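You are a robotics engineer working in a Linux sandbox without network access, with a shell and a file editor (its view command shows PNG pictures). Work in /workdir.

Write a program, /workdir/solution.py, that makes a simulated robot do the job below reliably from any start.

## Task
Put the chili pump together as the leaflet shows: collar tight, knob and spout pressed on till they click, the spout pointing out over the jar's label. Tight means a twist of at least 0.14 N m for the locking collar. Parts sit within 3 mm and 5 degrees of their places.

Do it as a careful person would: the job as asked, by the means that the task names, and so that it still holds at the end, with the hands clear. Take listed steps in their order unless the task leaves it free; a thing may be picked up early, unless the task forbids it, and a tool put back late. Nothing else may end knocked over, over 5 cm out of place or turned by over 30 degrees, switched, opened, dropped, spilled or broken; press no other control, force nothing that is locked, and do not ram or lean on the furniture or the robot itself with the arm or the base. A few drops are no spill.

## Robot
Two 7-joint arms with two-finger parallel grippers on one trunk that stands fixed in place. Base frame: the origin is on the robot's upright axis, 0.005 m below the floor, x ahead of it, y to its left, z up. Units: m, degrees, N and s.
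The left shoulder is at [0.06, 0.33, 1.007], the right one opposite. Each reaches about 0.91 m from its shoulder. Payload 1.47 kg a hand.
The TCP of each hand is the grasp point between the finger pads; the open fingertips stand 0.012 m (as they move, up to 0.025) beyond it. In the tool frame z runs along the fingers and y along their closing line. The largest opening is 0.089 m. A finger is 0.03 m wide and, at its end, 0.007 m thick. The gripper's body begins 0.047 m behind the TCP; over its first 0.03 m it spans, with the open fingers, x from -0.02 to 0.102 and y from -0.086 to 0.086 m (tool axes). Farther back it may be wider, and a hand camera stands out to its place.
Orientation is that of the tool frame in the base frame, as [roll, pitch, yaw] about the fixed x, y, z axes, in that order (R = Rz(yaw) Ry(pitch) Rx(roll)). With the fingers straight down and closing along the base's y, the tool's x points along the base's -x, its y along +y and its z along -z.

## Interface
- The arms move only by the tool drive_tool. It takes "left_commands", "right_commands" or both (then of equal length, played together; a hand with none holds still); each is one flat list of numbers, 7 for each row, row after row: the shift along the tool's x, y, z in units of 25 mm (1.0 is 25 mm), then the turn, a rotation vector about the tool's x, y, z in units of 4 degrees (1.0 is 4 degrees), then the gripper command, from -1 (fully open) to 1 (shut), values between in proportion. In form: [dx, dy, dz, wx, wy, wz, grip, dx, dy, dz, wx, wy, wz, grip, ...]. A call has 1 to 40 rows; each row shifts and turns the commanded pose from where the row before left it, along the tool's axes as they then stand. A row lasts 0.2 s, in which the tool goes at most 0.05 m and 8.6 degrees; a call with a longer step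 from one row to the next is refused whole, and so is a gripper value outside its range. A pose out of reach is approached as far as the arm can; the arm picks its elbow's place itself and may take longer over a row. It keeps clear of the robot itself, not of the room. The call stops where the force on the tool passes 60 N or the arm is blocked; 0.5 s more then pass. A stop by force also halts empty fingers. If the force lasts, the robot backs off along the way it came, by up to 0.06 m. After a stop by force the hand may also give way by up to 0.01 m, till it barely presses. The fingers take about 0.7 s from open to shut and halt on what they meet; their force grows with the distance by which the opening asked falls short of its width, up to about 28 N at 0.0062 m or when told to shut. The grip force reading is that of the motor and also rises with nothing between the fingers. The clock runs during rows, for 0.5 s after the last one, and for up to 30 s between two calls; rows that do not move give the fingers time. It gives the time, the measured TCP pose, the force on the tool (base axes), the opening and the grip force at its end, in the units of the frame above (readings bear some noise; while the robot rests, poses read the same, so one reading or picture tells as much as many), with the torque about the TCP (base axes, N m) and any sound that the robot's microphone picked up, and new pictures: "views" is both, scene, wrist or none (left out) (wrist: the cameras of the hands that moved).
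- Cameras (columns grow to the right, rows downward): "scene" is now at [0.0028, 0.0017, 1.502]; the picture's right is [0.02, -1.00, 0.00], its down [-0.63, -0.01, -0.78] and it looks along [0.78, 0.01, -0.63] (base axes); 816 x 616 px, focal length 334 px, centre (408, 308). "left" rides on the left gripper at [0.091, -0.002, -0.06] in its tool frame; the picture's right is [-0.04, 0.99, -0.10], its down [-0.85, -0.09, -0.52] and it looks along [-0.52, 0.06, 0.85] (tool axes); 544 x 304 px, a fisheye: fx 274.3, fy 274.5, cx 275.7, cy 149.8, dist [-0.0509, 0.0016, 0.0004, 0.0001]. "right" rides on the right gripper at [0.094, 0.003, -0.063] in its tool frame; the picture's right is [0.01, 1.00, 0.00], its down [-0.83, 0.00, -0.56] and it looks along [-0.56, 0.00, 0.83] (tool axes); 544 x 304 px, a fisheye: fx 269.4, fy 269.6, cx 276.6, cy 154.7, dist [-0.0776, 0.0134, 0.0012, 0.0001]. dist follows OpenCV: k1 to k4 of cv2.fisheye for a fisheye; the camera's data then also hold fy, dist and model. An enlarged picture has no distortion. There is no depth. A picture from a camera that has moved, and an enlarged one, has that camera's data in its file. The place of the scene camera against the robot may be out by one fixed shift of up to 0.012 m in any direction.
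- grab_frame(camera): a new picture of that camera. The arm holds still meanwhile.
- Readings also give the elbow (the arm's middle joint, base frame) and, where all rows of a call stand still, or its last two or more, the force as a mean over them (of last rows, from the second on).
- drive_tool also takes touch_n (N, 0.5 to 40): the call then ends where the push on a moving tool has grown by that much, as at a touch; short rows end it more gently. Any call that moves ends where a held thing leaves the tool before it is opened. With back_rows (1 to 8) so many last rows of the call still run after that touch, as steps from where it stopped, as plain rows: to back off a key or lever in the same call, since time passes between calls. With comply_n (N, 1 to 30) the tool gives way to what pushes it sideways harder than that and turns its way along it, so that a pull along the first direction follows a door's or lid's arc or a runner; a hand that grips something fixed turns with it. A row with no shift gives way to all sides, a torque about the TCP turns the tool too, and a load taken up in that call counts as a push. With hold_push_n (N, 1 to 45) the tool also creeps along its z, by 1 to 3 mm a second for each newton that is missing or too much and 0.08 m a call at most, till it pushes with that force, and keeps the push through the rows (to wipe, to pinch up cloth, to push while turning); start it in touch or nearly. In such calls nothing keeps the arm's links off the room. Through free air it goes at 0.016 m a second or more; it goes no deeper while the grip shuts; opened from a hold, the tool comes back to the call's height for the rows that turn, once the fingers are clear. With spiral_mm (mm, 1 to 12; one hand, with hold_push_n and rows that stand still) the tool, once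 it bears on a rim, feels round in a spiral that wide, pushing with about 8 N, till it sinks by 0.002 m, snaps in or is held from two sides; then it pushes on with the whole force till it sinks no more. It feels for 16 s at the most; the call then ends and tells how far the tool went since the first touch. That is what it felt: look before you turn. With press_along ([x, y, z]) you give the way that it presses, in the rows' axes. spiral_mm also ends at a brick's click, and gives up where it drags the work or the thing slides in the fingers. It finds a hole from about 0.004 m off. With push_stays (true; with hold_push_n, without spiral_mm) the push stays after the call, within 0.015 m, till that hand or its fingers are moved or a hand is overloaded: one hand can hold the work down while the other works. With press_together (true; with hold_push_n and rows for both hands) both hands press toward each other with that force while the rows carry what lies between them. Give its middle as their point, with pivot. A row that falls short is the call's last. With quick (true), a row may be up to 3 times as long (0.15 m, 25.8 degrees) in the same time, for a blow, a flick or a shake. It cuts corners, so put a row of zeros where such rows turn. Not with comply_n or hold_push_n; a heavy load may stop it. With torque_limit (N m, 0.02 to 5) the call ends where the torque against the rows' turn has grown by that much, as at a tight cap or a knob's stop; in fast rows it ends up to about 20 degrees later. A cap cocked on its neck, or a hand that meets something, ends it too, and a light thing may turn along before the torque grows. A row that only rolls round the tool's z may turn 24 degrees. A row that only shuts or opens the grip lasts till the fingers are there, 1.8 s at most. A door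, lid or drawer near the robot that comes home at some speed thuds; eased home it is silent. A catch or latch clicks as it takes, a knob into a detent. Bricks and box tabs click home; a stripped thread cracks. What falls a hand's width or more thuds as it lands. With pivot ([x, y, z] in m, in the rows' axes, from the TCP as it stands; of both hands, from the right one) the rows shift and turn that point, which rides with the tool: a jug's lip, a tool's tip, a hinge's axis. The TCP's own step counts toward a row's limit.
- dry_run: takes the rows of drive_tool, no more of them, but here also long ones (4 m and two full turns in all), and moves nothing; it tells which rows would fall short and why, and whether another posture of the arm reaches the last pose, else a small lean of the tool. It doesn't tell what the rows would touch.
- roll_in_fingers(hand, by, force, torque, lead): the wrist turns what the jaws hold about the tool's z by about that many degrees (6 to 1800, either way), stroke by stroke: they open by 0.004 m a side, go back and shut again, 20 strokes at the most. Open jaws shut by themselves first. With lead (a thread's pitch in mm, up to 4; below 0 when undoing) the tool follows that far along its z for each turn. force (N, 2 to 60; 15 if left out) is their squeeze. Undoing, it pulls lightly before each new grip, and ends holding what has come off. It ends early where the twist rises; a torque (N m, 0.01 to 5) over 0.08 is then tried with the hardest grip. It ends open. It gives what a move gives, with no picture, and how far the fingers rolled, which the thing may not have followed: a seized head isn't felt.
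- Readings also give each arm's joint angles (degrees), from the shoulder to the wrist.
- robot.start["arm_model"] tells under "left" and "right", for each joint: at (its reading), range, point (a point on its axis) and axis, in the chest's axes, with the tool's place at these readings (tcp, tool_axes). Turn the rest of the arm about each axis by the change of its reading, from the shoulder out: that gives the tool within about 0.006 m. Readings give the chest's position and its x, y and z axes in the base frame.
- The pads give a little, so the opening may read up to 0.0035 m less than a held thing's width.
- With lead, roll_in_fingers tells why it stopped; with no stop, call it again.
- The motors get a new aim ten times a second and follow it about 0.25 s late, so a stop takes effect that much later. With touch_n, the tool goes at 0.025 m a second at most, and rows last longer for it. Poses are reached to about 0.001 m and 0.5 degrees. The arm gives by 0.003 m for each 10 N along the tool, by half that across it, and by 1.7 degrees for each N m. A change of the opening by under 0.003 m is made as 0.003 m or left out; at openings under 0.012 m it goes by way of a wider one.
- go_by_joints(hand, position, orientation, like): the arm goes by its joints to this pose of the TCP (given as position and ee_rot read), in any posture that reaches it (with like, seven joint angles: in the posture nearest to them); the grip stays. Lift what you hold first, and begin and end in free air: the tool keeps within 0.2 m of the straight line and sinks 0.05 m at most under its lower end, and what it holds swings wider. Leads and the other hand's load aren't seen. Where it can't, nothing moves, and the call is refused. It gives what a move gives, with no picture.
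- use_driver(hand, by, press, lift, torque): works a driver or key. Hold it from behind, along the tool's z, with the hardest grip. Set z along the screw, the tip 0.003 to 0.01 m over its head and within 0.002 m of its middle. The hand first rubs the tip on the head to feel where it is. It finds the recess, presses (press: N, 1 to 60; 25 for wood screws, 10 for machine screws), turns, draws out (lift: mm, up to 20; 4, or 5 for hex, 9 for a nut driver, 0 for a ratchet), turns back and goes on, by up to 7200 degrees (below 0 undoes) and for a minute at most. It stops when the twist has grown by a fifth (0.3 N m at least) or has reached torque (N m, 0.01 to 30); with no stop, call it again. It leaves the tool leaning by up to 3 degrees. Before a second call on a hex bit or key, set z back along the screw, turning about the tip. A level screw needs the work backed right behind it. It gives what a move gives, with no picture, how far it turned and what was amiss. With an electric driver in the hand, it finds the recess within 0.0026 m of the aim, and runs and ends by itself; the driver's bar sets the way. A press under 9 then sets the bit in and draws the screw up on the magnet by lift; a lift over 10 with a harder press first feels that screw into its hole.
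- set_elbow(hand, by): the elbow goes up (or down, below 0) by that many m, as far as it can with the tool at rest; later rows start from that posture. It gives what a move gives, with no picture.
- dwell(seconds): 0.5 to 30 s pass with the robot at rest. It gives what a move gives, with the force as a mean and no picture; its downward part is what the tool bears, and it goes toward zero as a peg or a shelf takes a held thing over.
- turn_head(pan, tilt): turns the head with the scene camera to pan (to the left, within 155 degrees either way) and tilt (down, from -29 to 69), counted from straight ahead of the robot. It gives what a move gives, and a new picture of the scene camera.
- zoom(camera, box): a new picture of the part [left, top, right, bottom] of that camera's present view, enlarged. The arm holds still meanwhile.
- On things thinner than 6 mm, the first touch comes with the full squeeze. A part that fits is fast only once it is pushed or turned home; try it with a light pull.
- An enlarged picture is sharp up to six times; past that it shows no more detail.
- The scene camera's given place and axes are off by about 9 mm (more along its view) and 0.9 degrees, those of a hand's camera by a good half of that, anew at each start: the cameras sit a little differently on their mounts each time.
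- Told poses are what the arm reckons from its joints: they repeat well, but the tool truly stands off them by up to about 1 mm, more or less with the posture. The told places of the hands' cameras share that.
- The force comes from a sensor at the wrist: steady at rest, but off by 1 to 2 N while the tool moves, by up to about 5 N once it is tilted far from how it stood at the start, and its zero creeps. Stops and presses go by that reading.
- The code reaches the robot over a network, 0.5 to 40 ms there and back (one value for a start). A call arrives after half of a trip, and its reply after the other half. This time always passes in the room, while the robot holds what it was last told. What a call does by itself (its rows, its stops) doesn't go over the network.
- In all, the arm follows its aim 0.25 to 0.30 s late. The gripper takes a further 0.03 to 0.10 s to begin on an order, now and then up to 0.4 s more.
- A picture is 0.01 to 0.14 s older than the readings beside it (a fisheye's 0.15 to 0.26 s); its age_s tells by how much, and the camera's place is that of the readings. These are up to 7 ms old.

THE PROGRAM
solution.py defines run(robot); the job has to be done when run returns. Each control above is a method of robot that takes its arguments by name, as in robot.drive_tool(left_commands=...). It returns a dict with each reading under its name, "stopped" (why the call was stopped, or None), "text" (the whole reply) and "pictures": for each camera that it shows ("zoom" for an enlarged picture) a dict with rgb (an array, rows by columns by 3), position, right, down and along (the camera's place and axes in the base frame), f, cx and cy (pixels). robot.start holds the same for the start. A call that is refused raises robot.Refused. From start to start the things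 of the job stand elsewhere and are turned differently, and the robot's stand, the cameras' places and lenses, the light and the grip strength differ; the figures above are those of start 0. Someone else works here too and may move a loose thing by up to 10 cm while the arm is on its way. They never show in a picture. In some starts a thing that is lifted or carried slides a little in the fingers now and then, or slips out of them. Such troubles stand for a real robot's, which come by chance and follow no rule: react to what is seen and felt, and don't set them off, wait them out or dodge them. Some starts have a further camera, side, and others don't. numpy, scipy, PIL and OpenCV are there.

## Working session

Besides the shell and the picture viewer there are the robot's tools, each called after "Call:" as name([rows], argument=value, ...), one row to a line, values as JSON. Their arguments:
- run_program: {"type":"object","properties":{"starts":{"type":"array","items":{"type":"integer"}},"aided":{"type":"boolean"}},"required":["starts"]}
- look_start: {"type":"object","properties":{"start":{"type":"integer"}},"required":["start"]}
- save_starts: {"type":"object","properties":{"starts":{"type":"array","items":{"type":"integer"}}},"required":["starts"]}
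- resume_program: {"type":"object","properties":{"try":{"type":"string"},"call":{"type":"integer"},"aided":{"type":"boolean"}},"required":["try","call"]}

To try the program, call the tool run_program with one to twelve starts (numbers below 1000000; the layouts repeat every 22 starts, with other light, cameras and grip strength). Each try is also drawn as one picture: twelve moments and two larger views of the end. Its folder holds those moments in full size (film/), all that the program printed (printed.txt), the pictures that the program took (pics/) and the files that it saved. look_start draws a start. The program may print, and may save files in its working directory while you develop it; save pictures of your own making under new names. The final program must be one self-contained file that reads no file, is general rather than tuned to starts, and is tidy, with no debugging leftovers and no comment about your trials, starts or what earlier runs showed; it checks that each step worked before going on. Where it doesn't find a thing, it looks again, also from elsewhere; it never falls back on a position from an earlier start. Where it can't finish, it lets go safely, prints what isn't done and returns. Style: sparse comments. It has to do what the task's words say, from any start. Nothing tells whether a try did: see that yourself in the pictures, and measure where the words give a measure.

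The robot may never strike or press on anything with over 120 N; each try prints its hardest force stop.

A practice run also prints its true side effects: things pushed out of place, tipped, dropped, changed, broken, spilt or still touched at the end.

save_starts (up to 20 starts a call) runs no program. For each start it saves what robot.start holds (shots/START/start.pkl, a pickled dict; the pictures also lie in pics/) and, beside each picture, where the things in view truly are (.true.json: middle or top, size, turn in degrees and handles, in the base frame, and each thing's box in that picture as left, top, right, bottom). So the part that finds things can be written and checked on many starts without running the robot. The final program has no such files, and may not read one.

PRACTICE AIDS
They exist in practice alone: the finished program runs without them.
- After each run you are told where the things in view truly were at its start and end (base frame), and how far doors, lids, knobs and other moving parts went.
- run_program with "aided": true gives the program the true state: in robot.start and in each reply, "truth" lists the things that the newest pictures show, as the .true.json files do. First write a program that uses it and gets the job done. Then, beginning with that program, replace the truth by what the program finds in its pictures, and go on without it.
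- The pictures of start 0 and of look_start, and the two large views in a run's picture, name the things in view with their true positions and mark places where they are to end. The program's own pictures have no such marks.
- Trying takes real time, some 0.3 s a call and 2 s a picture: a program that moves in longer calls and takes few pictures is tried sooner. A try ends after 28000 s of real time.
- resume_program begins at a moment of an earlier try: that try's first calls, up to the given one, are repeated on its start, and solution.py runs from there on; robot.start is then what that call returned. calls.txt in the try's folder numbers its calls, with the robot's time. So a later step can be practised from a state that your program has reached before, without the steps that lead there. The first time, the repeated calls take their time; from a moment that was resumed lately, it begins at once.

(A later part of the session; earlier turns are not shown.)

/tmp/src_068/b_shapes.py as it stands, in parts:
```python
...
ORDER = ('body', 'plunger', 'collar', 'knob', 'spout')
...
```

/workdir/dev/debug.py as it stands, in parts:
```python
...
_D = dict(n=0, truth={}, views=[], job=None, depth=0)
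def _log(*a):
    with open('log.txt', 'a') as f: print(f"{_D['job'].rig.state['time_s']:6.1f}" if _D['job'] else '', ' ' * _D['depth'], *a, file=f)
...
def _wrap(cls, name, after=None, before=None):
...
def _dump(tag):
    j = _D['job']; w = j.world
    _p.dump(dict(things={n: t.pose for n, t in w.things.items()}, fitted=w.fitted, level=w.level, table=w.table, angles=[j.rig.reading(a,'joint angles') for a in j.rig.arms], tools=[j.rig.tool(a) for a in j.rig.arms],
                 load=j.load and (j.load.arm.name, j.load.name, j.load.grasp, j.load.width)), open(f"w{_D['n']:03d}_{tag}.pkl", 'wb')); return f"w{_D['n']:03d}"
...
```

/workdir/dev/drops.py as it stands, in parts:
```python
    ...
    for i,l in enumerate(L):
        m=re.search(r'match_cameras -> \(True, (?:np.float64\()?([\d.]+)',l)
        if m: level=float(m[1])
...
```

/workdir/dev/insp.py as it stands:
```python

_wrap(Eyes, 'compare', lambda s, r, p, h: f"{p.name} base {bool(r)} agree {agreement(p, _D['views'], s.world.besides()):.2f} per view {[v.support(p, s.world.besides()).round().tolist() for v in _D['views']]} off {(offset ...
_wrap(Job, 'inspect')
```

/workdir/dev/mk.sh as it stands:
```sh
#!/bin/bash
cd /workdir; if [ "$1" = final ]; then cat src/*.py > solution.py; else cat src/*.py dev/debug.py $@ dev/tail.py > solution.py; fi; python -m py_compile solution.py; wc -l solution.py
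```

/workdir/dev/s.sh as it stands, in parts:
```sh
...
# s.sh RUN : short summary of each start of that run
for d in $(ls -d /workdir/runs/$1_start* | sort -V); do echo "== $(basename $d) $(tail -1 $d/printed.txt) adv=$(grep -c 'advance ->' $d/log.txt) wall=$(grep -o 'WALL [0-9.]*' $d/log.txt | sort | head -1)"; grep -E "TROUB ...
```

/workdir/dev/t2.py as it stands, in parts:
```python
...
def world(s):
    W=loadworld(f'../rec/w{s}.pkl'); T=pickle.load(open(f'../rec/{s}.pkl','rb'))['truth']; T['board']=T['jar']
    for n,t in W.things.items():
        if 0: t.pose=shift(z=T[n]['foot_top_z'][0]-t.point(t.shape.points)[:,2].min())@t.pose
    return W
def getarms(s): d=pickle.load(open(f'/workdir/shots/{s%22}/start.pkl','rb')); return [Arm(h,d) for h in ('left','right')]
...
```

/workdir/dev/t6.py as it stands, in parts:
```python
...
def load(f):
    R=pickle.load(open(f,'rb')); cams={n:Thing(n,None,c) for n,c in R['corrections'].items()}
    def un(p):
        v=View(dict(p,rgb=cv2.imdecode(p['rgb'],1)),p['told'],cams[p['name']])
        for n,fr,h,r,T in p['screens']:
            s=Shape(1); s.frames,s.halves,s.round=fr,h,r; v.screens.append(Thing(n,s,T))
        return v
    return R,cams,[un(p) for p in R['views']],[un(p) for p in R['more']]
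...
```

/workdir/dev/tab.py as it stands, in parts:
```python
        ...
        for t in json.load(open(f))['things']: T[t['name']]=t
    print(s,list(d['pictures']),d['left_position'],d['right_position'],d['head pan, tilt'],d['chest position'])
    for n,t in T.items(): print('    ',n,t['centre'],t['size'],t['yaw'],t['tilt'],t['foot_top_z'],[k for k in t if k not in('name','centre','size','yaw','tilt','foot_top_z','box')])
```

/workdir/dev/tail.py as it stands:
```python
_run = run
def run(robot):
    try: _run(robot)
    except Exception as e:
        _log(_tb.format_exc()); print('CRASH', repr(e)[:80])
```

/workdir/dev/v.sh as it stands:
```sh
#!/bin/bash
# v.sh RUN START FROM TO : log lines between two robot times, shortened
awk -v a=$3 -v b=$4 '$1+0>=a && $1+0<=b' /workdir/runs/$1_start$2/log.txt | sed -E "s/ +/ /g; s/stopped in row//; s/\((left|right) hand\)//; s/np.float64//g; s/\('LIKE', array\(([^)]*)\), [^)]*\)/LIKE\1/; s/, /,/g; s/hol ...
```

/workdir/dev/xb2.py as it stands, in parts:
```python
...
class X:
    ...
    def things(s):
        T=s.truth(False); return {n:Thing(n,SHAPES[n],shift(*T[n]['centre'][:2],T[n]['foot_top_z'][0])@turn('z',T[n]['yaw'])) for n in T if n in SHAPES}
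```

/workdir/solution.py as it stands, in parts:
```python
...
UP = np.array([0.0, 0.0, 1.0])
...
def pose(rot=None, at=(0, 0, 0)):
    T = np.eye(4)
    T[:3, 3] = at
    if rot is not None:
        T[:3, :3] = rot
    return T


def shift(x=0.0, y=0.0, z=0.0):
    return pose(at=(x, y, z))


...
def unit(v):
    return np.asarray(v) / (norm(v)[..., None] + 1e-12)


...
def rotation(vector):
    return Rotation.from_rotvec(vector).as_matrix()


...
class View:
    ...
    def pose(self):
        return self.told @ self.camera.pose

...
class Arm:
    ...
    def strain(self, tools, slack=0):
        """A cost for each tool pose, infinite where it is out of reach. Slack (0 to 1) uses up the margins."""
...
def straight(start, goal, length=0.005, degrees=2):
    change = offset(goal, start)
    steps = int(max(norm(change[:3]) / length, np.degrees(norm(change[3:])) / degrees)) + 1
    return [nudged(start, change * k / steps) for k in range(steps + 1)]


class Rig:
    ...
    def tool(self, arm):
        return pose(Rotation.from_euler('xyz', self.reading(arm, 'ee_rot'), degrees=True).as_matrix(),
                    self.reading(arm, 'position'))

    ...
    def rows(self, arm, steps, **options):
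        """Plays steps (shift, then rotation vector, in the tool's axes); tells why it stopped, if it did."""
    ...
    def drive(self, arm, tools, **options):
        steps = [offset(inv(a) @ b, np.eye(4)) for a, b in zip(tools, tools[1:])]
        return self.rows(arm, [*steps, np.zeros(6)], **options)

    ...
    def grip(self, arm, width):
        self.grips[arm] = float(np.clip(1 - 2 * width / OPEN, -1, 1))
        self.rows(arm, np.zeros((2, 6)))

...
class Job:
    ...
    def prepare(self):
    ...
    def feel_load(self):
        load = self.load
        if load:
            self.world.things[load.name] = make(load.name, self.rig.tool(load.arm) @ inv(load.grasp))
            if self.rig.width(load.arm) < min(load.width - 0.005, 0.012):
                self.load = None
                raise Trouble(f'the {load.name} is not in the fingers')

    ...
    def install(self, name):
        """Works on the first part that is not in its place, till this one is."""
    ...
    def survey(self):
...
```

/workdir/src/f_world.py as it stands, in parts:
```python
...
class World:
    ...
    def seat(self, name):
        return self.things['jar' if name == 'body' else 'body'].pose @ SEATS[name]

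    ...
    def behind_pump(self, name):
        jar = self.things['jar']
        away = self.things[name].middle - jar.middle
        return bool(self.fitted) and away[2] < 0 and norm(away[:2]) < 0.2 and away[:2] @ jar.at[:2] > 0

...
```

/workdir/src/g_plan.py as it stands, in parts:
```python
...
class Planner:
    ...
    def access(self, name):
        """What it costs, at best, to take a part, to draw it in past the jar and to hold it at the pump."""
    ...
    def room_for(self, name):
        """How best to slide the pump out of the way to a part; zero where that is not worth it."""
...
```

```bash
cd /workdir; cat dev/t5.py; nproc; sed -n 295,365p src/j_job.py
```

```text
# kinematic dry run of the whole job on recorded worlds
from t2 import *
class Fake:
    class Refused(Exception): pass
    def __init__(s,k):
        s.start=pickle.load(open(f'/workdir/shots/{k}/start.pkl','rb')); s.arms={a.name:a for a in getarms(k)}
        s.q={n:np.array(s.start[n+'_joint angles'],float) for n in s.arms}; s.T={n:a.chain(s.q[n][None])[2][0] for n,a in s.arms.items()}; s.w={n:OPEN for n in s.arms}; s.hold=0; s.log=[]
    def rep(s):
        r=dict(text='',stopped=None)
        for n,a in s.arms.items():
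            T=a.chain(s.q[n][None])[2][0]; r.update({n+'_position':T[:3,3],n+'_ee_rot':Rotation.from_matrix(T[:3,:3]).as_euler('xyz',True),n+'_joint angles':s.q[n],n+'_gripper_width':s.w[n]})
        return r
    def go_by_joints(s,hand,like,**k): s.q[hand]=np.array(like); s.T[hand]=s.arms[hand].chain(s.q[hand][None])[2][0]; return s.rep()
    def drive_tool(s,**k):
        n='left' if 'left_commands' in k else 'right'; a=s.arms[n]; worst=0
        for r in np.reshape(k[n+'_commands'],(-1,7)):
            G=s.T[n]@pose(rotation(np.radians(r[3:6]*4)),r[:3]*.025)
            for T in straight(s.T[n],G,.01,3)[1:]:
                for i in range(25):
                    q=a.follow(s.q[n][None],T)[0]; s.q[n]=np.clip(q,*a.ranges.T)
                    if (q==s.q[n]).all(): break
            s.T[n]=G; s.w[n]=max((1-r[6])/2*OPEN,s.hold); worst=max(worst,norm(offset(G,a.chain(s.q[n][None])[2][0])*[1,1,1,.1,.1,.1]))
        if worst>.004: s.log.append(f'LAG{worst*1000:.0f}')
        return s.rep()
def one(a):
    k,flip=a; R=Fake(k); J=Job(R); W=J.world; W0=world(k); t0=time.time(); log=R.log; rig=J.rig
    for arm in rig.arms: J.parked.discard(arm); J.park(arm)
    W.things,W.table,W.walls=W0.things,W0.table,W0.walls; rng=np.random.default_rng(k+100*SEED)
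    if SEED:
        for n in ('jar',*PARTS):
            for _ in range(50):
                t=W.things[n]; u=make(n,shift(*rng.uniform(-.07,.07,2))@shift(*t.middle)@turn('z',rng.uniform(-1,1)*(25 if n=='jar' else 180))@shift(*-t.middle)@t.pose); p=u.point(u.shape.points); pb=W.past_board(p[p[:,2]<p[:,2].min()+.012])
                u.pose=shift(z=W.level+BOARD_TOP*(pb<0).any()-p[:,2].min())@u.pose; p=u.point(u.shape.points)
                if ((pb<0).all() or (pb>0).all()) and min(o.distance(p).min() for o in W.besides(n))>-.0005 and min(o.distance(p).min() for o in W.besides(n,'board'))>.01 and inside(W.table,p).min()>.01: W.things[n]=u; break
    J.watch((W.things['jar'].middle+W.things['board'].middle)/2+.04*UP)
    J.find=lambda n:0; J.find_pump=lambda:0; J.eyes.confirm=lambda n:True; J.eyes.compare=lambda *a:[1]; J.eyes.sees_in_place=lambda n:False; J.look_at_load=J.feel_load
    co=J.close_on
    def close_on(arm,tool,w): R.hold=w; co(arm,tool,w)
    J.close_on=close_on
    def align(h): J.feel_load(); return W.seat(J.load.name)@J.load.grasp
    def sink(home): rig.move(J.load.arm,home); log.append('>'+pz(home)); return True
    def bear(arm,n,h,*a): rig.clicked=True; log.append('B'+arm.name[0]+pz(h))
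    def snap(arm,n,h,*a): rig.clicked=True; log.append('POKE'+arm.name[0]+pz(h))
    J.snap=snap
    def set_down(tool):
        L=J.load; n=L.name; J.travel(L.arm,shift(z=LIFT)@tool); rig.move(L.arm,tool); T=tool@inv(L.grasp); log.append(str(T[:2,3].round(2)))
        a=np.degrees(np.arctan2(-T[2,0],T[2,2])); d=(99*np.sign(a) if n=='spout' else round(a/90)*90)-a
        if abs(d)>30: log.append('TOP')
        L.grasp=inv(shift(*apply(T,SHAPES[n].middle)[:2],W.level+BOARD_TOP*(W.past_board(apply(T,SHAPES[n].middle)[None])[0]<0))@resting(SHAPES[n],pose(T[:3,:3])@turn('y',d)))@rig.tool(L.arm); return True
    def tighten():
        arm,g,w,sw=J.stroke('collar',{-165:0,-105:.4,-60:1,-30:3}); J.travel(arm,backed(W.things['collar'].pose@g)); J.tight=True; log.append(f'{arm.name[0]}{sw}')
    J.align,J.sink,J.bear,J.set_down,J.tighten=align,sink,bear,set_down,tighten; adv=J.advance; lf=J.lift
    def lift(): log.append(J.load.arm.name[0]+pz(rig.tool(J.load.arm))); lf()
    def advance(n):
        try: R.hold=0; return adv(n)
        except Trouble as e: log.append('!'+str(e)[:22].upper()); assert sum(l[0]=='!' for l in log)<4; raise
    J.advance,J.lift=advance,lift
    dr=rig.drive; ex={n:np.zeros(2) for n in ORDER}
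    def drive(arm,tools,**k):
        if J.load: h=apply(np.array(tools)@inv(J.load.grasp),SHAPES[J.load.name].points)[...,2].min(1)-W.level; ex[J.load.name]+=[.2*len(h),.2*np.clip((h-.06)/.1,0,None).sum()]
        if J.load:
            e=inside(W.table,apply(np.array(tools)@inv(J.load.grasp),SHAPES[J.load.name].middle[None])[:,0])
            if e.min()<min(e[0]-.015,e[-1]-.015,.07): log.append(f'EDGE{e.min()*100:.0f}(roll{arm.posture(tools[0])[5]:.0f}>{arm.posture(tools[-1])[5]:.0f})')
        return dr(arm,tools,**k)
    rig.drive=drive
    for n in ORDER:
        if n in PARTS:
            log.append('|'+n[:2])
            if flip: t=W.things[n]; sp=W.free_spots(n)[0]; sp=sp[norm(sp-t.middle).argmin()]; t.pose=shift(*sp)@resting(t.shape,turn('z',rng.uniform(0,360))@turn('y',flip))
            if os.environ.get('BEHIND'):
                j=W.things['jar']; sp=W.free_spots(n)[0]; sh=min((j.at-a.shoulder for a in rig.arms),key=norm)*[1,1,0]; j0=j.at.copy()
                for i in range(300):
                    at=j.at+turn('z',rng.uniform(-35,35))[:3,:3]@unit(sh)*rng.uniform(.07,.12); at[2]=W.level
                    u=make(n,shift(*at)@resting(SHAPES[n],turn('z',rng.uniform(0,360))@turn('y',dict(plunger=90,spout=99).get(n,0))))
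                    if min(o.distance(u.point(u.shape.points)).min() for o in W.besides(n))>.002: W.things[n]=u; break
                sl=J.slide_pump
                def slide(c,sl=sl): log.append(f'SLIDE{(c[:2]*100).round()}'); sl(c); R.hold=0
                J.slide_pump=slide; log.append(f"d{min(norm((u.middle-a.shoulder)[:2]) for a in rig.arms):.2f}")
            try: J.install(n); continue
            except (Trouble,AssertionError): log.append('FAIL'); break
        W.things[n].pose=W.seat(n); W.fitted.append(n)
    else:
        try: J.park(*rig.arms)
        except Trouble: log.append('NOPARK')
    return f'{k:2} '+' '.join(log)+f' {time.time()-t0:.0f}s EX '+' '.join('%.1f'%x for n in ORDER for x in ex[n])
if __name__=='__main__':
  PARTS=os.environ.get('P',' '.join(ORDER)).split(); SEED=int(os.environ.get('S',0))
  for n in PARTS: grasps_of(n)
  import multiprocessing as mp
  with mp.Pool(2) as P:
    for o in P.imap(one,[(k,int(os.environ.get('F',0))) for k in [int(a) for a in sys.argv[1:]] or [k for k in range(22) if os.path.exists(f'../rec/w{k}.pkl')]]): print(o,flush=True)
2
        expected = self.world.things[load.name].pose
        self.look_at_load()
        if gap(load.name, expected, self.world.things[load.name].pose) > 0.01:
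            return False
        self.rig.creep(load.arm, shift(z=-0.015) @ tool, 4)
        return True

    def align(self, height):
        """Brings the held part over its place, judging both in the same pictures; gives the tool pose at that place."""
        world, rig, load = self.world, self.rig, self.load
        for _ in range(3):
            part = self.held()
            views = self.eyes.compare(part, ENTRY[load.name])
            if not views:
                return None
            if agreement(part, views, world.besides()) > LIKELY:
                load.grasp = inv(part.pose) @ rig.tool(load.arm)
            else:
                self.look_at_load()
            home = world.seat(load.name) @ load.grasp
            hover = shift(z=height) @ home
            if load.name in ('collar', 'knob'):
                rod = world.things['plunger']
                rod.doubt = (0.0003, 0.0003, 0.002, 0.7, 0.7, 0)
                trial(rod, views, world.besides(), (0.002, 0.001, 0.0005))
                hover = shift(*(rod.point(0.1 * UP) - world.seat('knob')[:3, 3])[:2]) @ hover
            error = offset(hover, rig.tool(load.arm))
            if norm(error[:2]) > 0.0004 or np.degrees(norm(error[3:])) > 0.6:
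                rig.drive(load.arm, straight(rig.tool(load.arm), hover))
            if norm(error[:2]) < 0.0015 and np.degrees(norm(error[3:])) < 2:
                return home

    def sink(self, home):
        """Lowers the held part into its place, feeling for the way in where it bears on a rim."""
        rig, arm, name = self.rig, self.load.arm, self.load.name
        unloaded, touches = rig.reading(arm, 'force'), []
        for attempt in range(1 if name == 'body' else 3):  # the body would drag the jar along
            if attempt:
                rig.push(arm, 8, spiral_mm=3)
                home = shift(*(rig.tool(arm) - home)[:2, 3]) @ home
            rig.creep(arm, shift(z=-0.009) @ home, 3.5, 0.002)
            self.feel_load()
            touches.append(rig.tool(arm)[2, 3])
            if (rig.tool(arm) - home)[2, 3] > CAUGHT[name]:
                self.look_at_load()
                slid = (self.world.seat(name) @ self.load.grasp - home)[2, 3]
                home = shift(z=slid * (slid > 0.004)) @ home
            high = (rig.tool(arm) - home)[2, 3]
            if high < -0.006:
                break
            if high < CAUGHT[name] or name == 'plunger' and touches[0] - touches[-1] > 0.0025:
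                if name in ('plunger', 'spout'):
                    self.bear(arm, name, home, unloaded, 29)  # the pads slide at about this force
                if name == 'body' and not self.drawn:
                    self.draw_near(arm)
                return True
        return False

    def draw_near(self, arm):
        """Slides the jar a little nearer by the body in it, if it stands too far off for pressing the spout on."""
        world, rig, jar, start = self.world, self.rig, self.world.things['jar'], self.rig.tool(arm)
        slide = shift(*0.03 * unit(min(((each.shoulder - jar.at) * [1, 1, 0] for each in rig.arms), key=norm)))
        room = min(thing.distance(apply(slide @ jar.pose, jar.shape.points)).min() for thing in world.besides('jar', 'body'))
        if room > 0.005 and not Planner(world.finished(), rig.arms).astride(0).arm:
            rig.creep(arm, slide @ start, 10)
            self.drawn, jar.pose = True, shift(*(rig.tool(arm) - start)[:2, 3]) @ jar.pose

    def slide_pump(self, change):
        world, rig, best = self.world, self.rig, self.planner.sliding_grip(change)
        arm, grasp = best.arm, inv(world.things['body'].pose) @ best.tools[0]
        self.approach(arm, best.tools[0], best.width)
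```

```bash
cd /workdir/dev; cat > t14.py <<'EOF'
# would the rescue trigger in ordinary layouts?
from t2 import *
for k in range(22):
    if not os.path.exists(f'../rec/w{k}.pkl'): continue
    W=world(k); arms=getarms(k); P=Planner(W,arms); out=[]
    for n in ORDER:
        if W.behind_pump(n):
            t0=time.time(); out.append((n,(P.room_for(n)[:2]*100).round(),round(float(P.access(n)),1),round(time.time()-t0,1)))
        W.things[n].pose=W.seat(n); W.fitted.append(n)
    print(k,out,flush=True)
EOF
timeout 500 python t14.py
```

```text
0 []
1 []
2 []
3 []
4 []
5 []
6 []
7 []
8 []
9 []
10 []
11 []
12 []
13 []
14 []
15 []
16 []
17 []
18 []
19 []
21 []
```

```bash
cd /workdir; cat > dev/behind.py <<'EOF'


# ======== dev: let one part fall behind the jar, stop once it is fitted
for _n in ('slide_pump',): _wrap(Job, _n, lambda s, r, c: f"aside {s.aside.round(3)}", lambda s, c: c.round(3))
_wrap(Planner, 'room_for', lambda s, r, n: r.round(3), lambda s, n: _dump('room'))
_sink = Job.sink
def sink(self, home):
    L, rig, world = self.load, self.rig, self.world
    if L.name != _D['victim'] or _D.get('dropped'): return _sink(self, home)
    _D['dropped'] = True; arm = L.arm; tool = rig.tool(arm)
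    away = unit((world.things['jar'].at - arm.shoulder) * [1, 1, 0]); axis = np.cross(away, UP)
    at = world.things['jar'].at + 0.078 * away; at[2] = tool[2, 3] + .02
    goals = np.array([pose(rotation(np.radians(l) * axis) @ tool[:3, :3], at) for l in range(0, 50, 5)])
    goal = goals[np.minimum(arm.strain(goals), 50 - np.arange(10)).argmin()]
    rig.drive(arm, straight(tool, shift(z=.02) @ tool, .01)); rig.drive(arm, straight(rig.tool(arm), goal, .01, 3))
    rig.grip(arm, L.width + .012); rig.rows(arm, np.zeros((5, 6))); rig.drive(arm, straight(rig.tool(arm), shift(z=.03) @ tool, .01, 3)); rig.grip(arm, 0); _log('DROPPED', L.name)
    self.feel_load()
Job.sink = sink
def _assemble(self):
    _D['victim'] = ('plunger', 'collar', 'knob')[int(abs(self.rig.state['left_position'][0]) * 1e4) % 3]
    self.prepare(); self.survey()
    for name in ORDER[:ORDER.index(_D['victim']) + 1]: self.install(name)
Job.assemble = _assemble
EOF
python - <<'EOF'
import pickle,glob
for k in range(22):
    s=pickle.load(open(f'/workdir/shots/{k}/start.pkl','rb')); print(k,('plunger', 'collar', 'knob')[int(abs(s['left_position'][0]) * 1e4) % 3], end='; ')
EOF
dev/mk.sh dev/insp.py dev/behind.py
```

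```text
0 collar; 1 plunger; 2 collar; 3 plunger; 4 collar; 5 collar; 6 collar; 7 plunger; 8 plunger; 9 plunger; 10 plunger; 11 knob; 12 plunger; 13 knob; 14 plunger; 15 plunger; 16 knob; 17 plunger; 18 collar; 19 knob; 20 knob; 21 plunger; 2517 solution.py
```

Call:
run_program(starts=[1,2,8,11,14,18], aided=true)

```text
start 1: the program ran to its end; ended at 374 s after 308 calls; force stops 0; side effects: none; picture: runs/069_start1/film.png
truly, at the start (base frame, m): pump jar middle [0.674, 0.216, 0.797], turned 154.0 degrees; pump body middle [0.695, -0.015, 0.825], turned 93.0 degrees; pump plunger middle [0.691, -0.096, 0.794], turned 169.0 degrees; locking collar middle [0.569, -0.004, 0.754], turned 104.0 degrees; plunger knob middle [0.584, -0.14, 0.756], turned -34.0 degrees; pump spout middle [0.714, -0.251, 0.743], turned 159.0 degrees
truly, at the end (base frame, m): pump jar middle [0.644, 0.238, 0.797], turned 152.0 degrees; pump body middle [0.645, 0.238, 0.832], turned 152.0 degrees; pump plunger middle [0.634, 0.216, 0.914], turned -3.0 degrees; locking collar middle [0.569, -0.004, 0.754], turned 104.0 degrees; plunger knob middle [0.584, -0.14, 0.756], turned -34.0 degrees; pump spout middle [0.714, -0.251, 0.743], turned 159.0 degrees
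Not done: collar, knob, spout.

start 2: the program ran to its end; ended at 664 s after 498 calls; force stops 0; side effects: none; picture: runs/069_start2/film.png
truly, at the start (base frame, m): pump jar middle [0.688, 0.164, 0.808], turned -40.0 degrees; pump body middle [0.66, 0.007, 0.837], turned 94.0 degrees; pump plunger middle [0.718, -0.089, 0.806], turned 130.0 degrees; locking collar middle [0.628, -0.095, 0.765], turned 15.0 degrees; plunger knob middle [0.553, -0.007, 0.757], turned 130.0 degrees; pump spout middle [0.705, -0.184, 0.764], turned -92.0 degrees
truly, at the end (base frame, m): pump jar middle [0.694, 0.169, 0.808], turned -40.0 degrees; pump body middle [0.694, 0.169, 0.844], turned -40.0 degrees; pump plunger middle [0.71, 0.188, 0.925], turned 151.0 degrees; locking collar middle [0.71, 0.188, 0.92], turned 53.0 degrees; plunger knob middle [0.553, -0.007, 0.757], turned 130.0 degrees; pump spout middle [0.706, -0.185, 0.764], turned -92.0 degrees
Not done: knob, spout.

start 8: the program ran to its end; ended at 556 s after 379 calls; force stops 0; side effects: none; picture: runs/069_start8/film.png
truly, at the start (base frame, m): pump jar middle [0.527, 0.41, 0.807], turned -163.0 degrees; pump body middle [0.571, 0.248, 0.836], turned -74.0 degrees; pump plunger middle [0.646, 0.158, 0.805], turned -151.0 degrees; locking collar middle [0.722, 0.125, 0.759], turned 45.0 degrees; plunger knob middle [0.626, 0.104, 0.766], turned -1.0 degrees; pump spout middle [0.694, 0.029, 0.753], turned 97.0 degrees; pump parts board middle [0.597, 0.166, 0.762], turned -76.0 degrees
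truly, at the end (base frame, m): pump jar middle [0.528, 0.406, 0.807], turned -163.0 degrees; pump body middle [0.529, 0.406, 0.843], turned -163.0 degrees; pump plunger middle [0.536, 0.382, 0.924], turned 42.0 degrees; locking collar middle [0.722, 0.125, 0.759], turned 45.0 degrees; plunger knob middle [0.626, 0.104, 0.766], turned -1.0 degrees; pump spout middle [0.694, 0.029, 0.753], turned 97.0 degrees
Not done: collar, knob, spout.

start 11: the program ran to its end; ended at 725 s after 537 calls; force stops 0; side effects: none; picture: runs/069_start11/film.png
truly, at the start (base frame, m): pump jar middle [0.625, 0.007, 0.797], turned -54.0 degrees; pump body middle [0.573, -0.175, 0.825], turned 75.0 degrees; pump plunger middle [0.602, -0.278, 0.794], turned 100.0 degrees; locking collar middle [0.476, -0.275, 0.754], turned -22.0 degrees; plunger knob middle [0.473, -0.342, 0.756], turned 34.0 degrees; pump spout middle [0.664, -0.391, 0.743], turned 15.0 degrees; pump parts board middle [0.561, -0.249, 0.752], turned -101.0 degrees
truly, at the end (base frame, m): pump jar middle [0.623, 0.004, 0.797], turned -55.0 degrees; pump body middle [0.623, 0.005, 0.832], turned -55.0 degrees; pump plunger middle [0.644, 0.019, 0.913], turned 152.0 degrees; locking collar middle [0.643, 0.019, 0.909], turned -30.0 degrees; plunger knob middle [0.644, 0.019, 0.963], turned 65.0 degrees; pump spout middle [0.664, -0.391, 0.743], turned 15.0 degrees
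Not done: spout.

start 14: the program ran to its end; ended at 421 s after 307 calls; force stops 0; side effects: none; picture: runs/069_start14/film.png
truly, at the start (base frame, m): pump jar middle [0.753, 0.192, 0.807], turned 151.0 degrees; pump body middle [0.66, 0.024, 0.836], turned 83.0 degrees; pump plunger middle [0.678, -0.087, 0.805], turned 138.0 degrees; locking collar middle [0.602, -0.075, 0.764], turned -16.0 degrees; plunger knob middle [0.582, -0.13, 0.766], turned 107.0 degrees; pump spout middle [0.658, -0.165, 0.763], turned 124.0 degrees
truly, at the end (base frame, m): pump jar middle [0.657, 0.198, 0.807], turned 148.0 degrees; pump body middle [0.656, 0.198, 0.843], turned 148.0 degrees; pump plunger middle [0.869, 0.165, 0.782], turned 159.0 degrees; locking collar middle [0.602, -0.075, 0.764], turned -16.0 degrees; plunger knob middle [0.582, -0.13, 0.766], turned 107.0 degrees; pump spout middle [0.658, -0.165, 0.763], turned 124.0 degrees
Stopped: no hand can take the plunger.
Not done: plunger, collar, knob, spout.

start 18: the program ran to its end; ended at 1625 s after 973 calls; force stops 0; side effects: chili collar on the floor; picture: runs/069_start18/film.png
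truly, at the start (base frame, m): pump jar middle [0.683, 0.198, 0.799], turned 87.0 degrees; pump body middle [0.695, 0.084, 0.816], turned -93.0 degrees; pump plunger middle [0.723, -0.132, 0.796], turned -21.0 degrees; locking collar middle [0.684, -0.205, 0.756], turned 107.0 degrees; plunger knob middle [0.594, -0.154, 0.758], turned 114.0 degrees; pump spout middle [0.801, -0.196, 0.745], turned 150.0 degrees
truly, at the end (base frame, m): pump jar middle [0.658, 0.274, 0.799], turned 85.0 degrees; pump body middle [0.657, 0.274, 0.834], turned 85.0 degrees; pump plunger middle [0.632, 0.276, 0.915], turned -42.0 degrees; plunger knob middle [0.594, -0.154, 0.758], turned 114.0 degrees; pump spout middle [0.801, -0.196, 0.745], turned 150.0 degrees
Stopped: no hand can take the collar.
Not done: collar, knob, spout.
```

```bash
cd /workdir; for k in 1 2 8 11 14 18; do echo "== $k"; grep -E "DROPPED|room_for ->|slide_pump|TROUBLE|thud|pick ->" runs/069_start$k/log.txt | sed -E 's/\. ([lr]) .* w [0-9.]+/\1/; s/  +/ /g; s/np.float64//g' | cut -c1-130 | awk '/DROPPED/{p=1} p' | head -24; done
```

```text
== 1
 229.7 DROPPED plunger
 229.7 TROUBLE in advance the plunger is not in the fingers
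 242.0 room_for -> [-0.031 0.026 0. ] 9.9s
 242.0 slide_pump [-0.031 0.026 0. ]
 282.9 slide_pump -> aside [-0.03 0.024 0. ] 0.5s
 282.9 room_for -> [0. 0. 0.] 0.5s
 282.9 pick -> ('left', (2.32), '[0.6932 0.096 0.7657] lean 160.7@66 x@65.8', '[0.6285 0.1978 0.9597] lean 110.0@77 x@-102.7') 0.3
 340.1 slide_pump [ 0.03 -0.024 -0. ]
 363.1 TROUBLE in slide_pump the fingers met something on their way
== 2
 295.4 DROPPED collar
 295.4 TROUBLE in advance the collar is not in the fingers
 306.3 room_for -> [0. 0. 0.] 7.1s
 306.3 TROUBLE in pick no hand can take the collar
 306.3 room_for -> [-0.017 0.098 0. ] 6.8s
 306.3 slide_pump [-0.017 0.098 0. ]
 366.7 slide_pump -> aside [-0.017 0.098 0. ] 0.5s
 366.7 room_for -> [0. 0. 0.] 0.4s
 366.7 pick -> ('left', (15.18), '[0.7697 0.1417 0.7708] lean 139.4@45 x@45.2', '[ 0.6428 -0.0405 0.7878] lean 139.0@-105 x@75.0')
 387.7 pick -> ('left', (1.0), '[0.7719 0.1442 0.7756] lean 160.0@45 x@45.0', '[0.6901 0.2805 0.942 ] lean 160.0@-8 x@-8.0') 0.3s
 391.3 pick -> ('left', (15.6), '[0.7659 0.1379 0.7735] lean 140.2@45 x@44.9', '[0.6878 0.0195 0.7906] lean 139.0@-105 x@75.0') 6.
 428.2 pick -> ('left', (2.3), '[0.679 0.0022 0.7935] lean 146.5@51 x@-96.3', '[0.6854 0.264 0.9281] lean 120.0@82 x@82.0') 0.3s
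 627.1 slide_pump [ 0.017 -0.098 -0. ]
 653.7 slide_pump -> aside [0.002 0.001 0. ] 0.9s
== 8
 234.2 DROPPED plunger
 234.2 TROUBLE in advance the plunger is not in the fingers
 432.9 room_for -> [-0.007 -0.039 0. ] 4.0s
 432.9 slide_pump [-0.007 -0.039 0. ]
 460.1 slide_pump -> aside [-0.005 -0.036 0. ] 0.5s
 460.1 room_for -> [0. 0. 0.] 2.9s
 460.1 pick -> ('left', (2.72), '[0.5572 0.5156 0.7765] lean 158.7@-71 x@108.7', '[0.5349 0.3705 0.9648] lean 110.0@-103 x@-103.0'
 518.8 slide_pump [ 0.005 0.036 -0. ]
 543.8 slide_pump -> aside [ 0.001 -0.004 0. ] 0.8s
== 11
 552.4 DROPPED knob
 552.4 TROUBLE in advance the knob is not in the fingers
 564.4 room_for -> [-0.031 -0.026 0. ] 7.1s
 564.4 slide_pump [-0.031 -0.026 0. ]
 599.4 slide_pump -> aside [-0.03 -0.024 0. ] 1.1s
 599.4 room_for -> [0. 0. 0.] 0.5s
 599.4 pick -> ('left', (0.57), '[0.7213 0.0682 0.7618] lean 171.5@-83 x@-74.8', '[ 0.6139 -0.0002 0.9798] lean 170.0@-24 x@-24.0'
 693.5 slide_pump [ 0.03 0.024 -0. ]
 714.6 slide_pump -> aside [-0.002 -0.003 0. ] 3.7s
== 14
 231.4 DROPPED plunger
 231.4 TROUBLE in advance the plunger is not in the fingers
 306.8 room_for -> [-0.07 0. 0. ] 7.1s
 306.8 slide_pump [-0.07 0. 0. ]
 344.7 slide_pump -> aside [-0.069 0.001 0. ] 0.4s
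 344.7 pick -> ('left', (12.58), '[0.8802 0.166 0.8172] lean 141.0@-39 x@-14.7', '[0.7277 0.0912 0.8333] lean 99.0@45 x@45.0') 4.4
 344.7 pick -> ('left', (12.58), '[0.8802 0.166 0.8172] lean 141.0@-39 x@-14.7', '[0.7277 0.0912 0.8333] lean 99.0@45 x@45.0') 8.8
 344.7 pick -> ('left', (12.58), '[0.8802 0.166 0.8172] lean 141.0@-39 x@-14.7', '[0.7277 0.0912 0.8333] lean 99.0@45 x@45.0') 13.
 376.7 TROUBLE in advance the fingers met something on their way
 376.7 TROUBLE in pick no hand can take the plunger
 376.7 TROUBLE in pick no hand can take the plunger
== 18
 425.1 DROPPED collar
 425.1 TROUBLE in advance the collar is not in the fingers
 588.4 room_for -> [-0.007 -0.039 0. ] 13.4s
 588.4 slide_pump [-0.007 -0.039 0. ]
 632.4 slide_pump -> aside [-0.007 -0.039 0. ] 1.1s
 807.0 room_for -> [-0.017 0.098 0. ] 6.9s
 807.0 slide_pump [-0.017 0.098 0. ]
 846.7 slide_pump -> aside [-0.026 0.06 0. ] 1.1s
1000.9 pick -> ('right', (11.81), '[0.608 0.1999 0.7787] lean 142.7@87 x@-92.6', '[ 0.6899 -0.3599 0.7822] lean 160.0@90 x@-90.0')
1000.9 pick -> ('right', (11.81), '[0.608 0.1999 0.7787] lean 142.7@87 x@-92.6', '[ 0.6899 -0.3599 0.7822] lean 160.0@90 x@-90.0')
1209.5 TROUBLE in advance the grip is not as wide as the part
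1373.2 pick -> ('left', (2.28), '[0.6322 0.3519 0.7724] lean 149.1@-95 x@84.6', '[0.632 0.263 0.9297] lean 120.0@85 x@84.7') 0.3s
1541.5 pick -> ('right', (13.02), '[0.6367 0.2056 0.7655] lean 119.4@85 x@84.6', '[ 0.6899 -0.3722 0.7735] lean 140.0@90 x@90.0') 
1541.5 pick -> ('right', (13.02), '[0.6367 0.2056 0.7655] lean 119.4@85 x@84.6', '[ 0.6899 -0.3722 0.7735] lean 140.0@90 x@90.0') 
1572.6 TROUBLE in pick no hand can take the collar
1572.6 TROUBLE in pick no hand can take the collar
```

View /workdir/runs/069_start18/film.png

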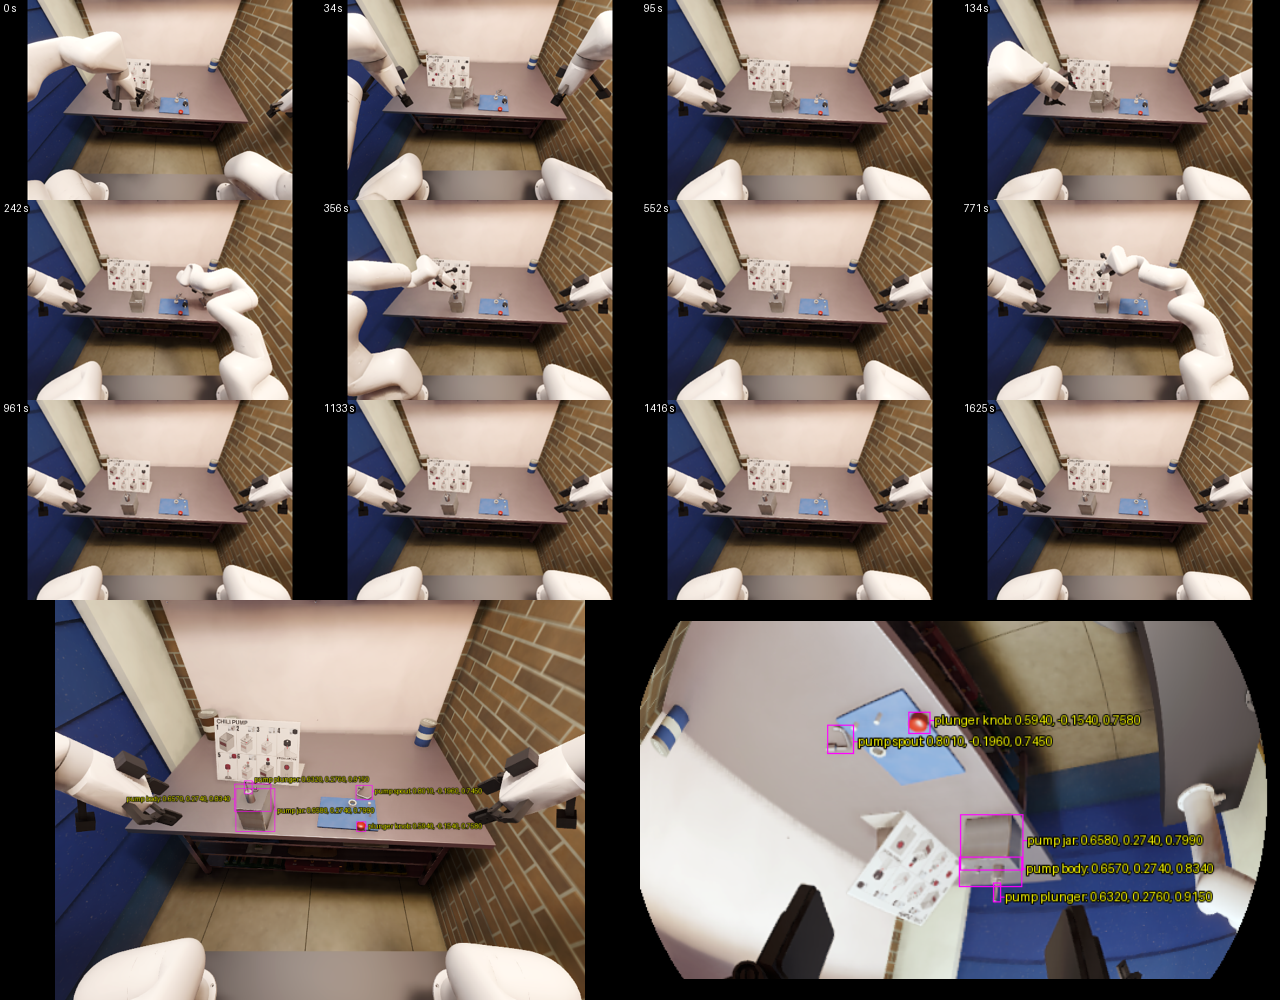

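```bash
cd /workdir; dev/v.sh 069 1 240 283 200 | tail -14; echo; dev/v.sh 069 1 338 366 200; echo; dev/v.sh 069 18 825 847 200
```

```text
 274.8 . l 13 {touch_n: 5} [0.6628,0.1928,0.8987] [-179.8,0.2,-26.1] F [-0.2,-0.4,0.0] M [0.05,-0.03,-0.01] w 0.0437
 276.3 . l 2 [0.6628,0.1929,0.8986] [-179.8,0.2,-26.1] F [-0.4,0.1,0.3] M [-0.16,0.08,-0.05] w 0.032
 279.8 . l 15 {touch_n: 10} [0.6325,0.2167,0.8985] [180.0,-0.2,-26.4] F [1.9,-2.9,0.0] M [-0.02,-0.21,-0.07] w 0.032
 281.0 . l 2 [0.6315,0.2193,0.8993] [180.0,-0.2,-26.4] F [-0.1,-0.2,0.2] M [0.02,-0.02,0.0] w 0.0437
 282.9 . l 7 [0.6314,0.2188,0.9592] [180.0,-0.2,-26.4] F [-0.3,0.0,0.1] M [0.01,-0.06,0.0] w 0.0437
 282.9 slide_pump -> aside [-0.03 0.024 0. ] 0.5s
 282.9 advance -> (plunger,False,array([ 0.1053,-0.1247,90.0923,0. ])) 17.3s
 282.9 advance plunger
 282.9 check -> body 0.89 [0.6444 0.239 0.7516] lean 0.0@171 x@152.3 tint 1.00 err [0.4 0. 0.6] true yaw 152.0 tilt 0 d038 0.1s
 282.9 check -> plunger 0.73 [0.7322 0.1825 0.745 ] lean 89.3@-114 x@159.3 tint 1.00 err [-0.3 -0.9 -1.4] true yaw 156.0 tilt 90 d039 0.1s
 282.9 room_for w039
 282.9 room_for -> [0. 0. 0.] 0.5s
 282.9 pick w039
 282.9 pick -> (left,(2.32),[0.6932 0.096 0.7657] lean 160.7@66 x@65.8,[0.6285 0.1978 0.9597] lean 110.0@77 x@-102.7) 0.3s

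 338.3 . l 2 [0.6285,0.1994,0.9594] [179.6,71.4,-102.5] F [0.5,1.0,2.7] M [-0.45,0.06,0.04] w 0.02
 340.1 . l 6 [0.6151,0.1445,0.9757] [179.6,71.4,-102.6] F [0.2,1.1,2.8] M [-0.48,0.05,-0.02] w 0.02
 340.1 advance -> (plunger,False,array([ 0.0011,-0.0004,0.293 ,0. ])) 2.4s
 340.1 advance plunger
 340.1 check -> body 0.84 [0.6434 0.2389 0.7518] lean 0.0@100 x@152.3 tint 1.00 err [-0.6 -0.1 0.8] true yaw 152.0 tilt 0 d047 0.1s
 340.1 gauge -> True 0.84 [ 0.0004 -0.0022 1.5096 0. ] err [-0. -1.7 -0.6] true yaw -3.0 tilt 0 d048 0.8s
 340.1 compare -> plunger base True agree 0.82 per view [[0.0,0.0],[56.0,52.0],[0.0,0.0]] off [-0.1 -0. -2.2 2.3 -0.6 -0.2] d049 0.2s
 340.1 advance -> (plunger,True,array([ 0.0003,-0.0022,2.3212,0. ])) 1.1s
 340.1 slide_pump [ 0.03 -0.024 -0. ]
 342.8 . l 2 [0.6151,0.1447,0.9759] [179.6,71.4,-102.5] F [0.0,1.2,2.8] M [-0.48,0.04,-0.04] w 0.0439
 342.8 travel left [0.6072 0.2299 0.9613] lean 160.1@-28 x@-27.5
 351.4 . l 40 [0.6078,0.2298,0.9908] [179.9,-19.9,-27.5] F [-0.1,0.6,1.1] M [-0.07,0.01,-0.02] w 0.0439
 353.4 . l 7 [0.6073,0.2297,0.9608] [179.9,-19.9,-27.5] F [-0.3,0.3,1.1] M [-0.01,-0.01,0.0] w 0.0439
 353.4 check -> body 0.85 [0.6442 0.239 0.7514] lean 0.0@144 x@152.2 tint 1.00 err [0.2 0. 0.4] true yaw 152.0 tilt 0 d050 0.1s
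 354.9 . l 4 [0.6149,0.226,0.9381] [179.9,-19.9,-27.5] F [-0.2,0.4,0.8] M [-0.04,-0.02,0.0] w 0.0439
 358.0 . l 13 {touch_n: 5} [0.6249,0.2212,0.9111] [180.0,-20.2,-27.6] F [-0.6,0.4,1.7] M [-0.05,-0.03,-0.01] w 0.0439  13 : TOUCH
 359.2 . l 4 {touch_n: 5} [0.626,0.2216,0.9109] [-179.8,-20.8,-27.5] F [-0.7,0.6,1.6] M [-0.05,-0.03,0.0] w 0.0439  4 : TOUCH
 360.7 . l 2 [0.626,0.2216,0.9109] [-179.8,-20.8,-27.5] F [-0.2,0.4,1.1] M [-0.05,0.01,-0.01] w 0.0481
 363.1 . l 9 [0.5975,0.236,0.9951] [-179.8,-20.8,-27.5] F [-0.1,0.3,0.7] M [-0.04,0.01,0.0] w 0.0481
 363.1 TROUBLE in slide_pump the fingers met something on their way
 363.1 let_go 
 363.1 let_go 
 363.1 travel left [0.3399 0.3298 1.147 ] lean 160.0@-40 x@135.0

 830.0 . l 24 [0.6486,0.1228,0.9493] [-180.0,30.3,-92.8] F [1.2,-0.5,1.1] M [-0.02,0.16,0.09] w 0.0437
 830.0 check -> body 0.83 [0.6752 0.1575 0.753 ] lean 0.0@87 x@87.2 tint 1.00 err [-0.8 -1.5 -0. ] true yaw 87.0 tilt 0 d073 0.1s
 831.5 . l 4 [0.6494,0.1356,0.929] [179.9,29.9,-92.7] F [1.1,-0.3,0.9] M [-0.02,0.15,0.08] w 0.0437
 834.8 . l 13 {touch_n: 5} [0.6502,0.1538,0.8976] [-180.0,29.9,-93.2] F [1.0,-0.6,1.1] M [0.0,0.14,0.07] w 0.0437
 835.9 . l 2 [0.6503,0.1537,0.8977] [-180.0,29.9,-93.2] F [0.7,-0.4,3.5] M [0.03,0.16,0.1] w 0.032
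 843.5 . l 35 {touch_n: 10} [0.6308,0.2524,0.8974] [179.8,29.9,-92.7] F [1.6,-2.5,0.8] M [-0.1,0.19,0.02] w 0.032
 844.6 . l 2 [0.6311,0.2521,0.8985] [179.8,29.9,-92.7] F [1.3,-0.5,0.9] M [0.01,0.17,0.1] w 0.0437
 846.7 . l 8 [0.6295,0.2147,0.9636] [179.8,29.9,-92.7] F [1.2,-0.4,1.0] M [-0.02,0.16,0.07] w 0.0437
 846.7 slide_pump -> aside [-0.026 0.06 0. ] 1.1s
 846.7 advance -> (collar,False,array([ 0.1668,-0.1464,88.4911,0. ])) 91.5s
 846.7 advance collar
 846.7 check -> body 0.82 [0.6561 0.2559 0.7533] lean 0.0@70 x@87.4 tint 1.00 err [ 0.1 -2.1 0.3] true yaw 88.0 tilt 0 d074 0.1s
 846.7 check -> collar 0.00 [0.7614 0.153 0.7618] lean 87.7@176 x@-178.2 tint 0.00 err [ 888.9 -772.3 756.1] true yaw -179.0 tilt 180 d075 0.1s
 846.7 travel left [0.34 0.3297 1.147 ] lean 150.0@-40 x@122.9
```

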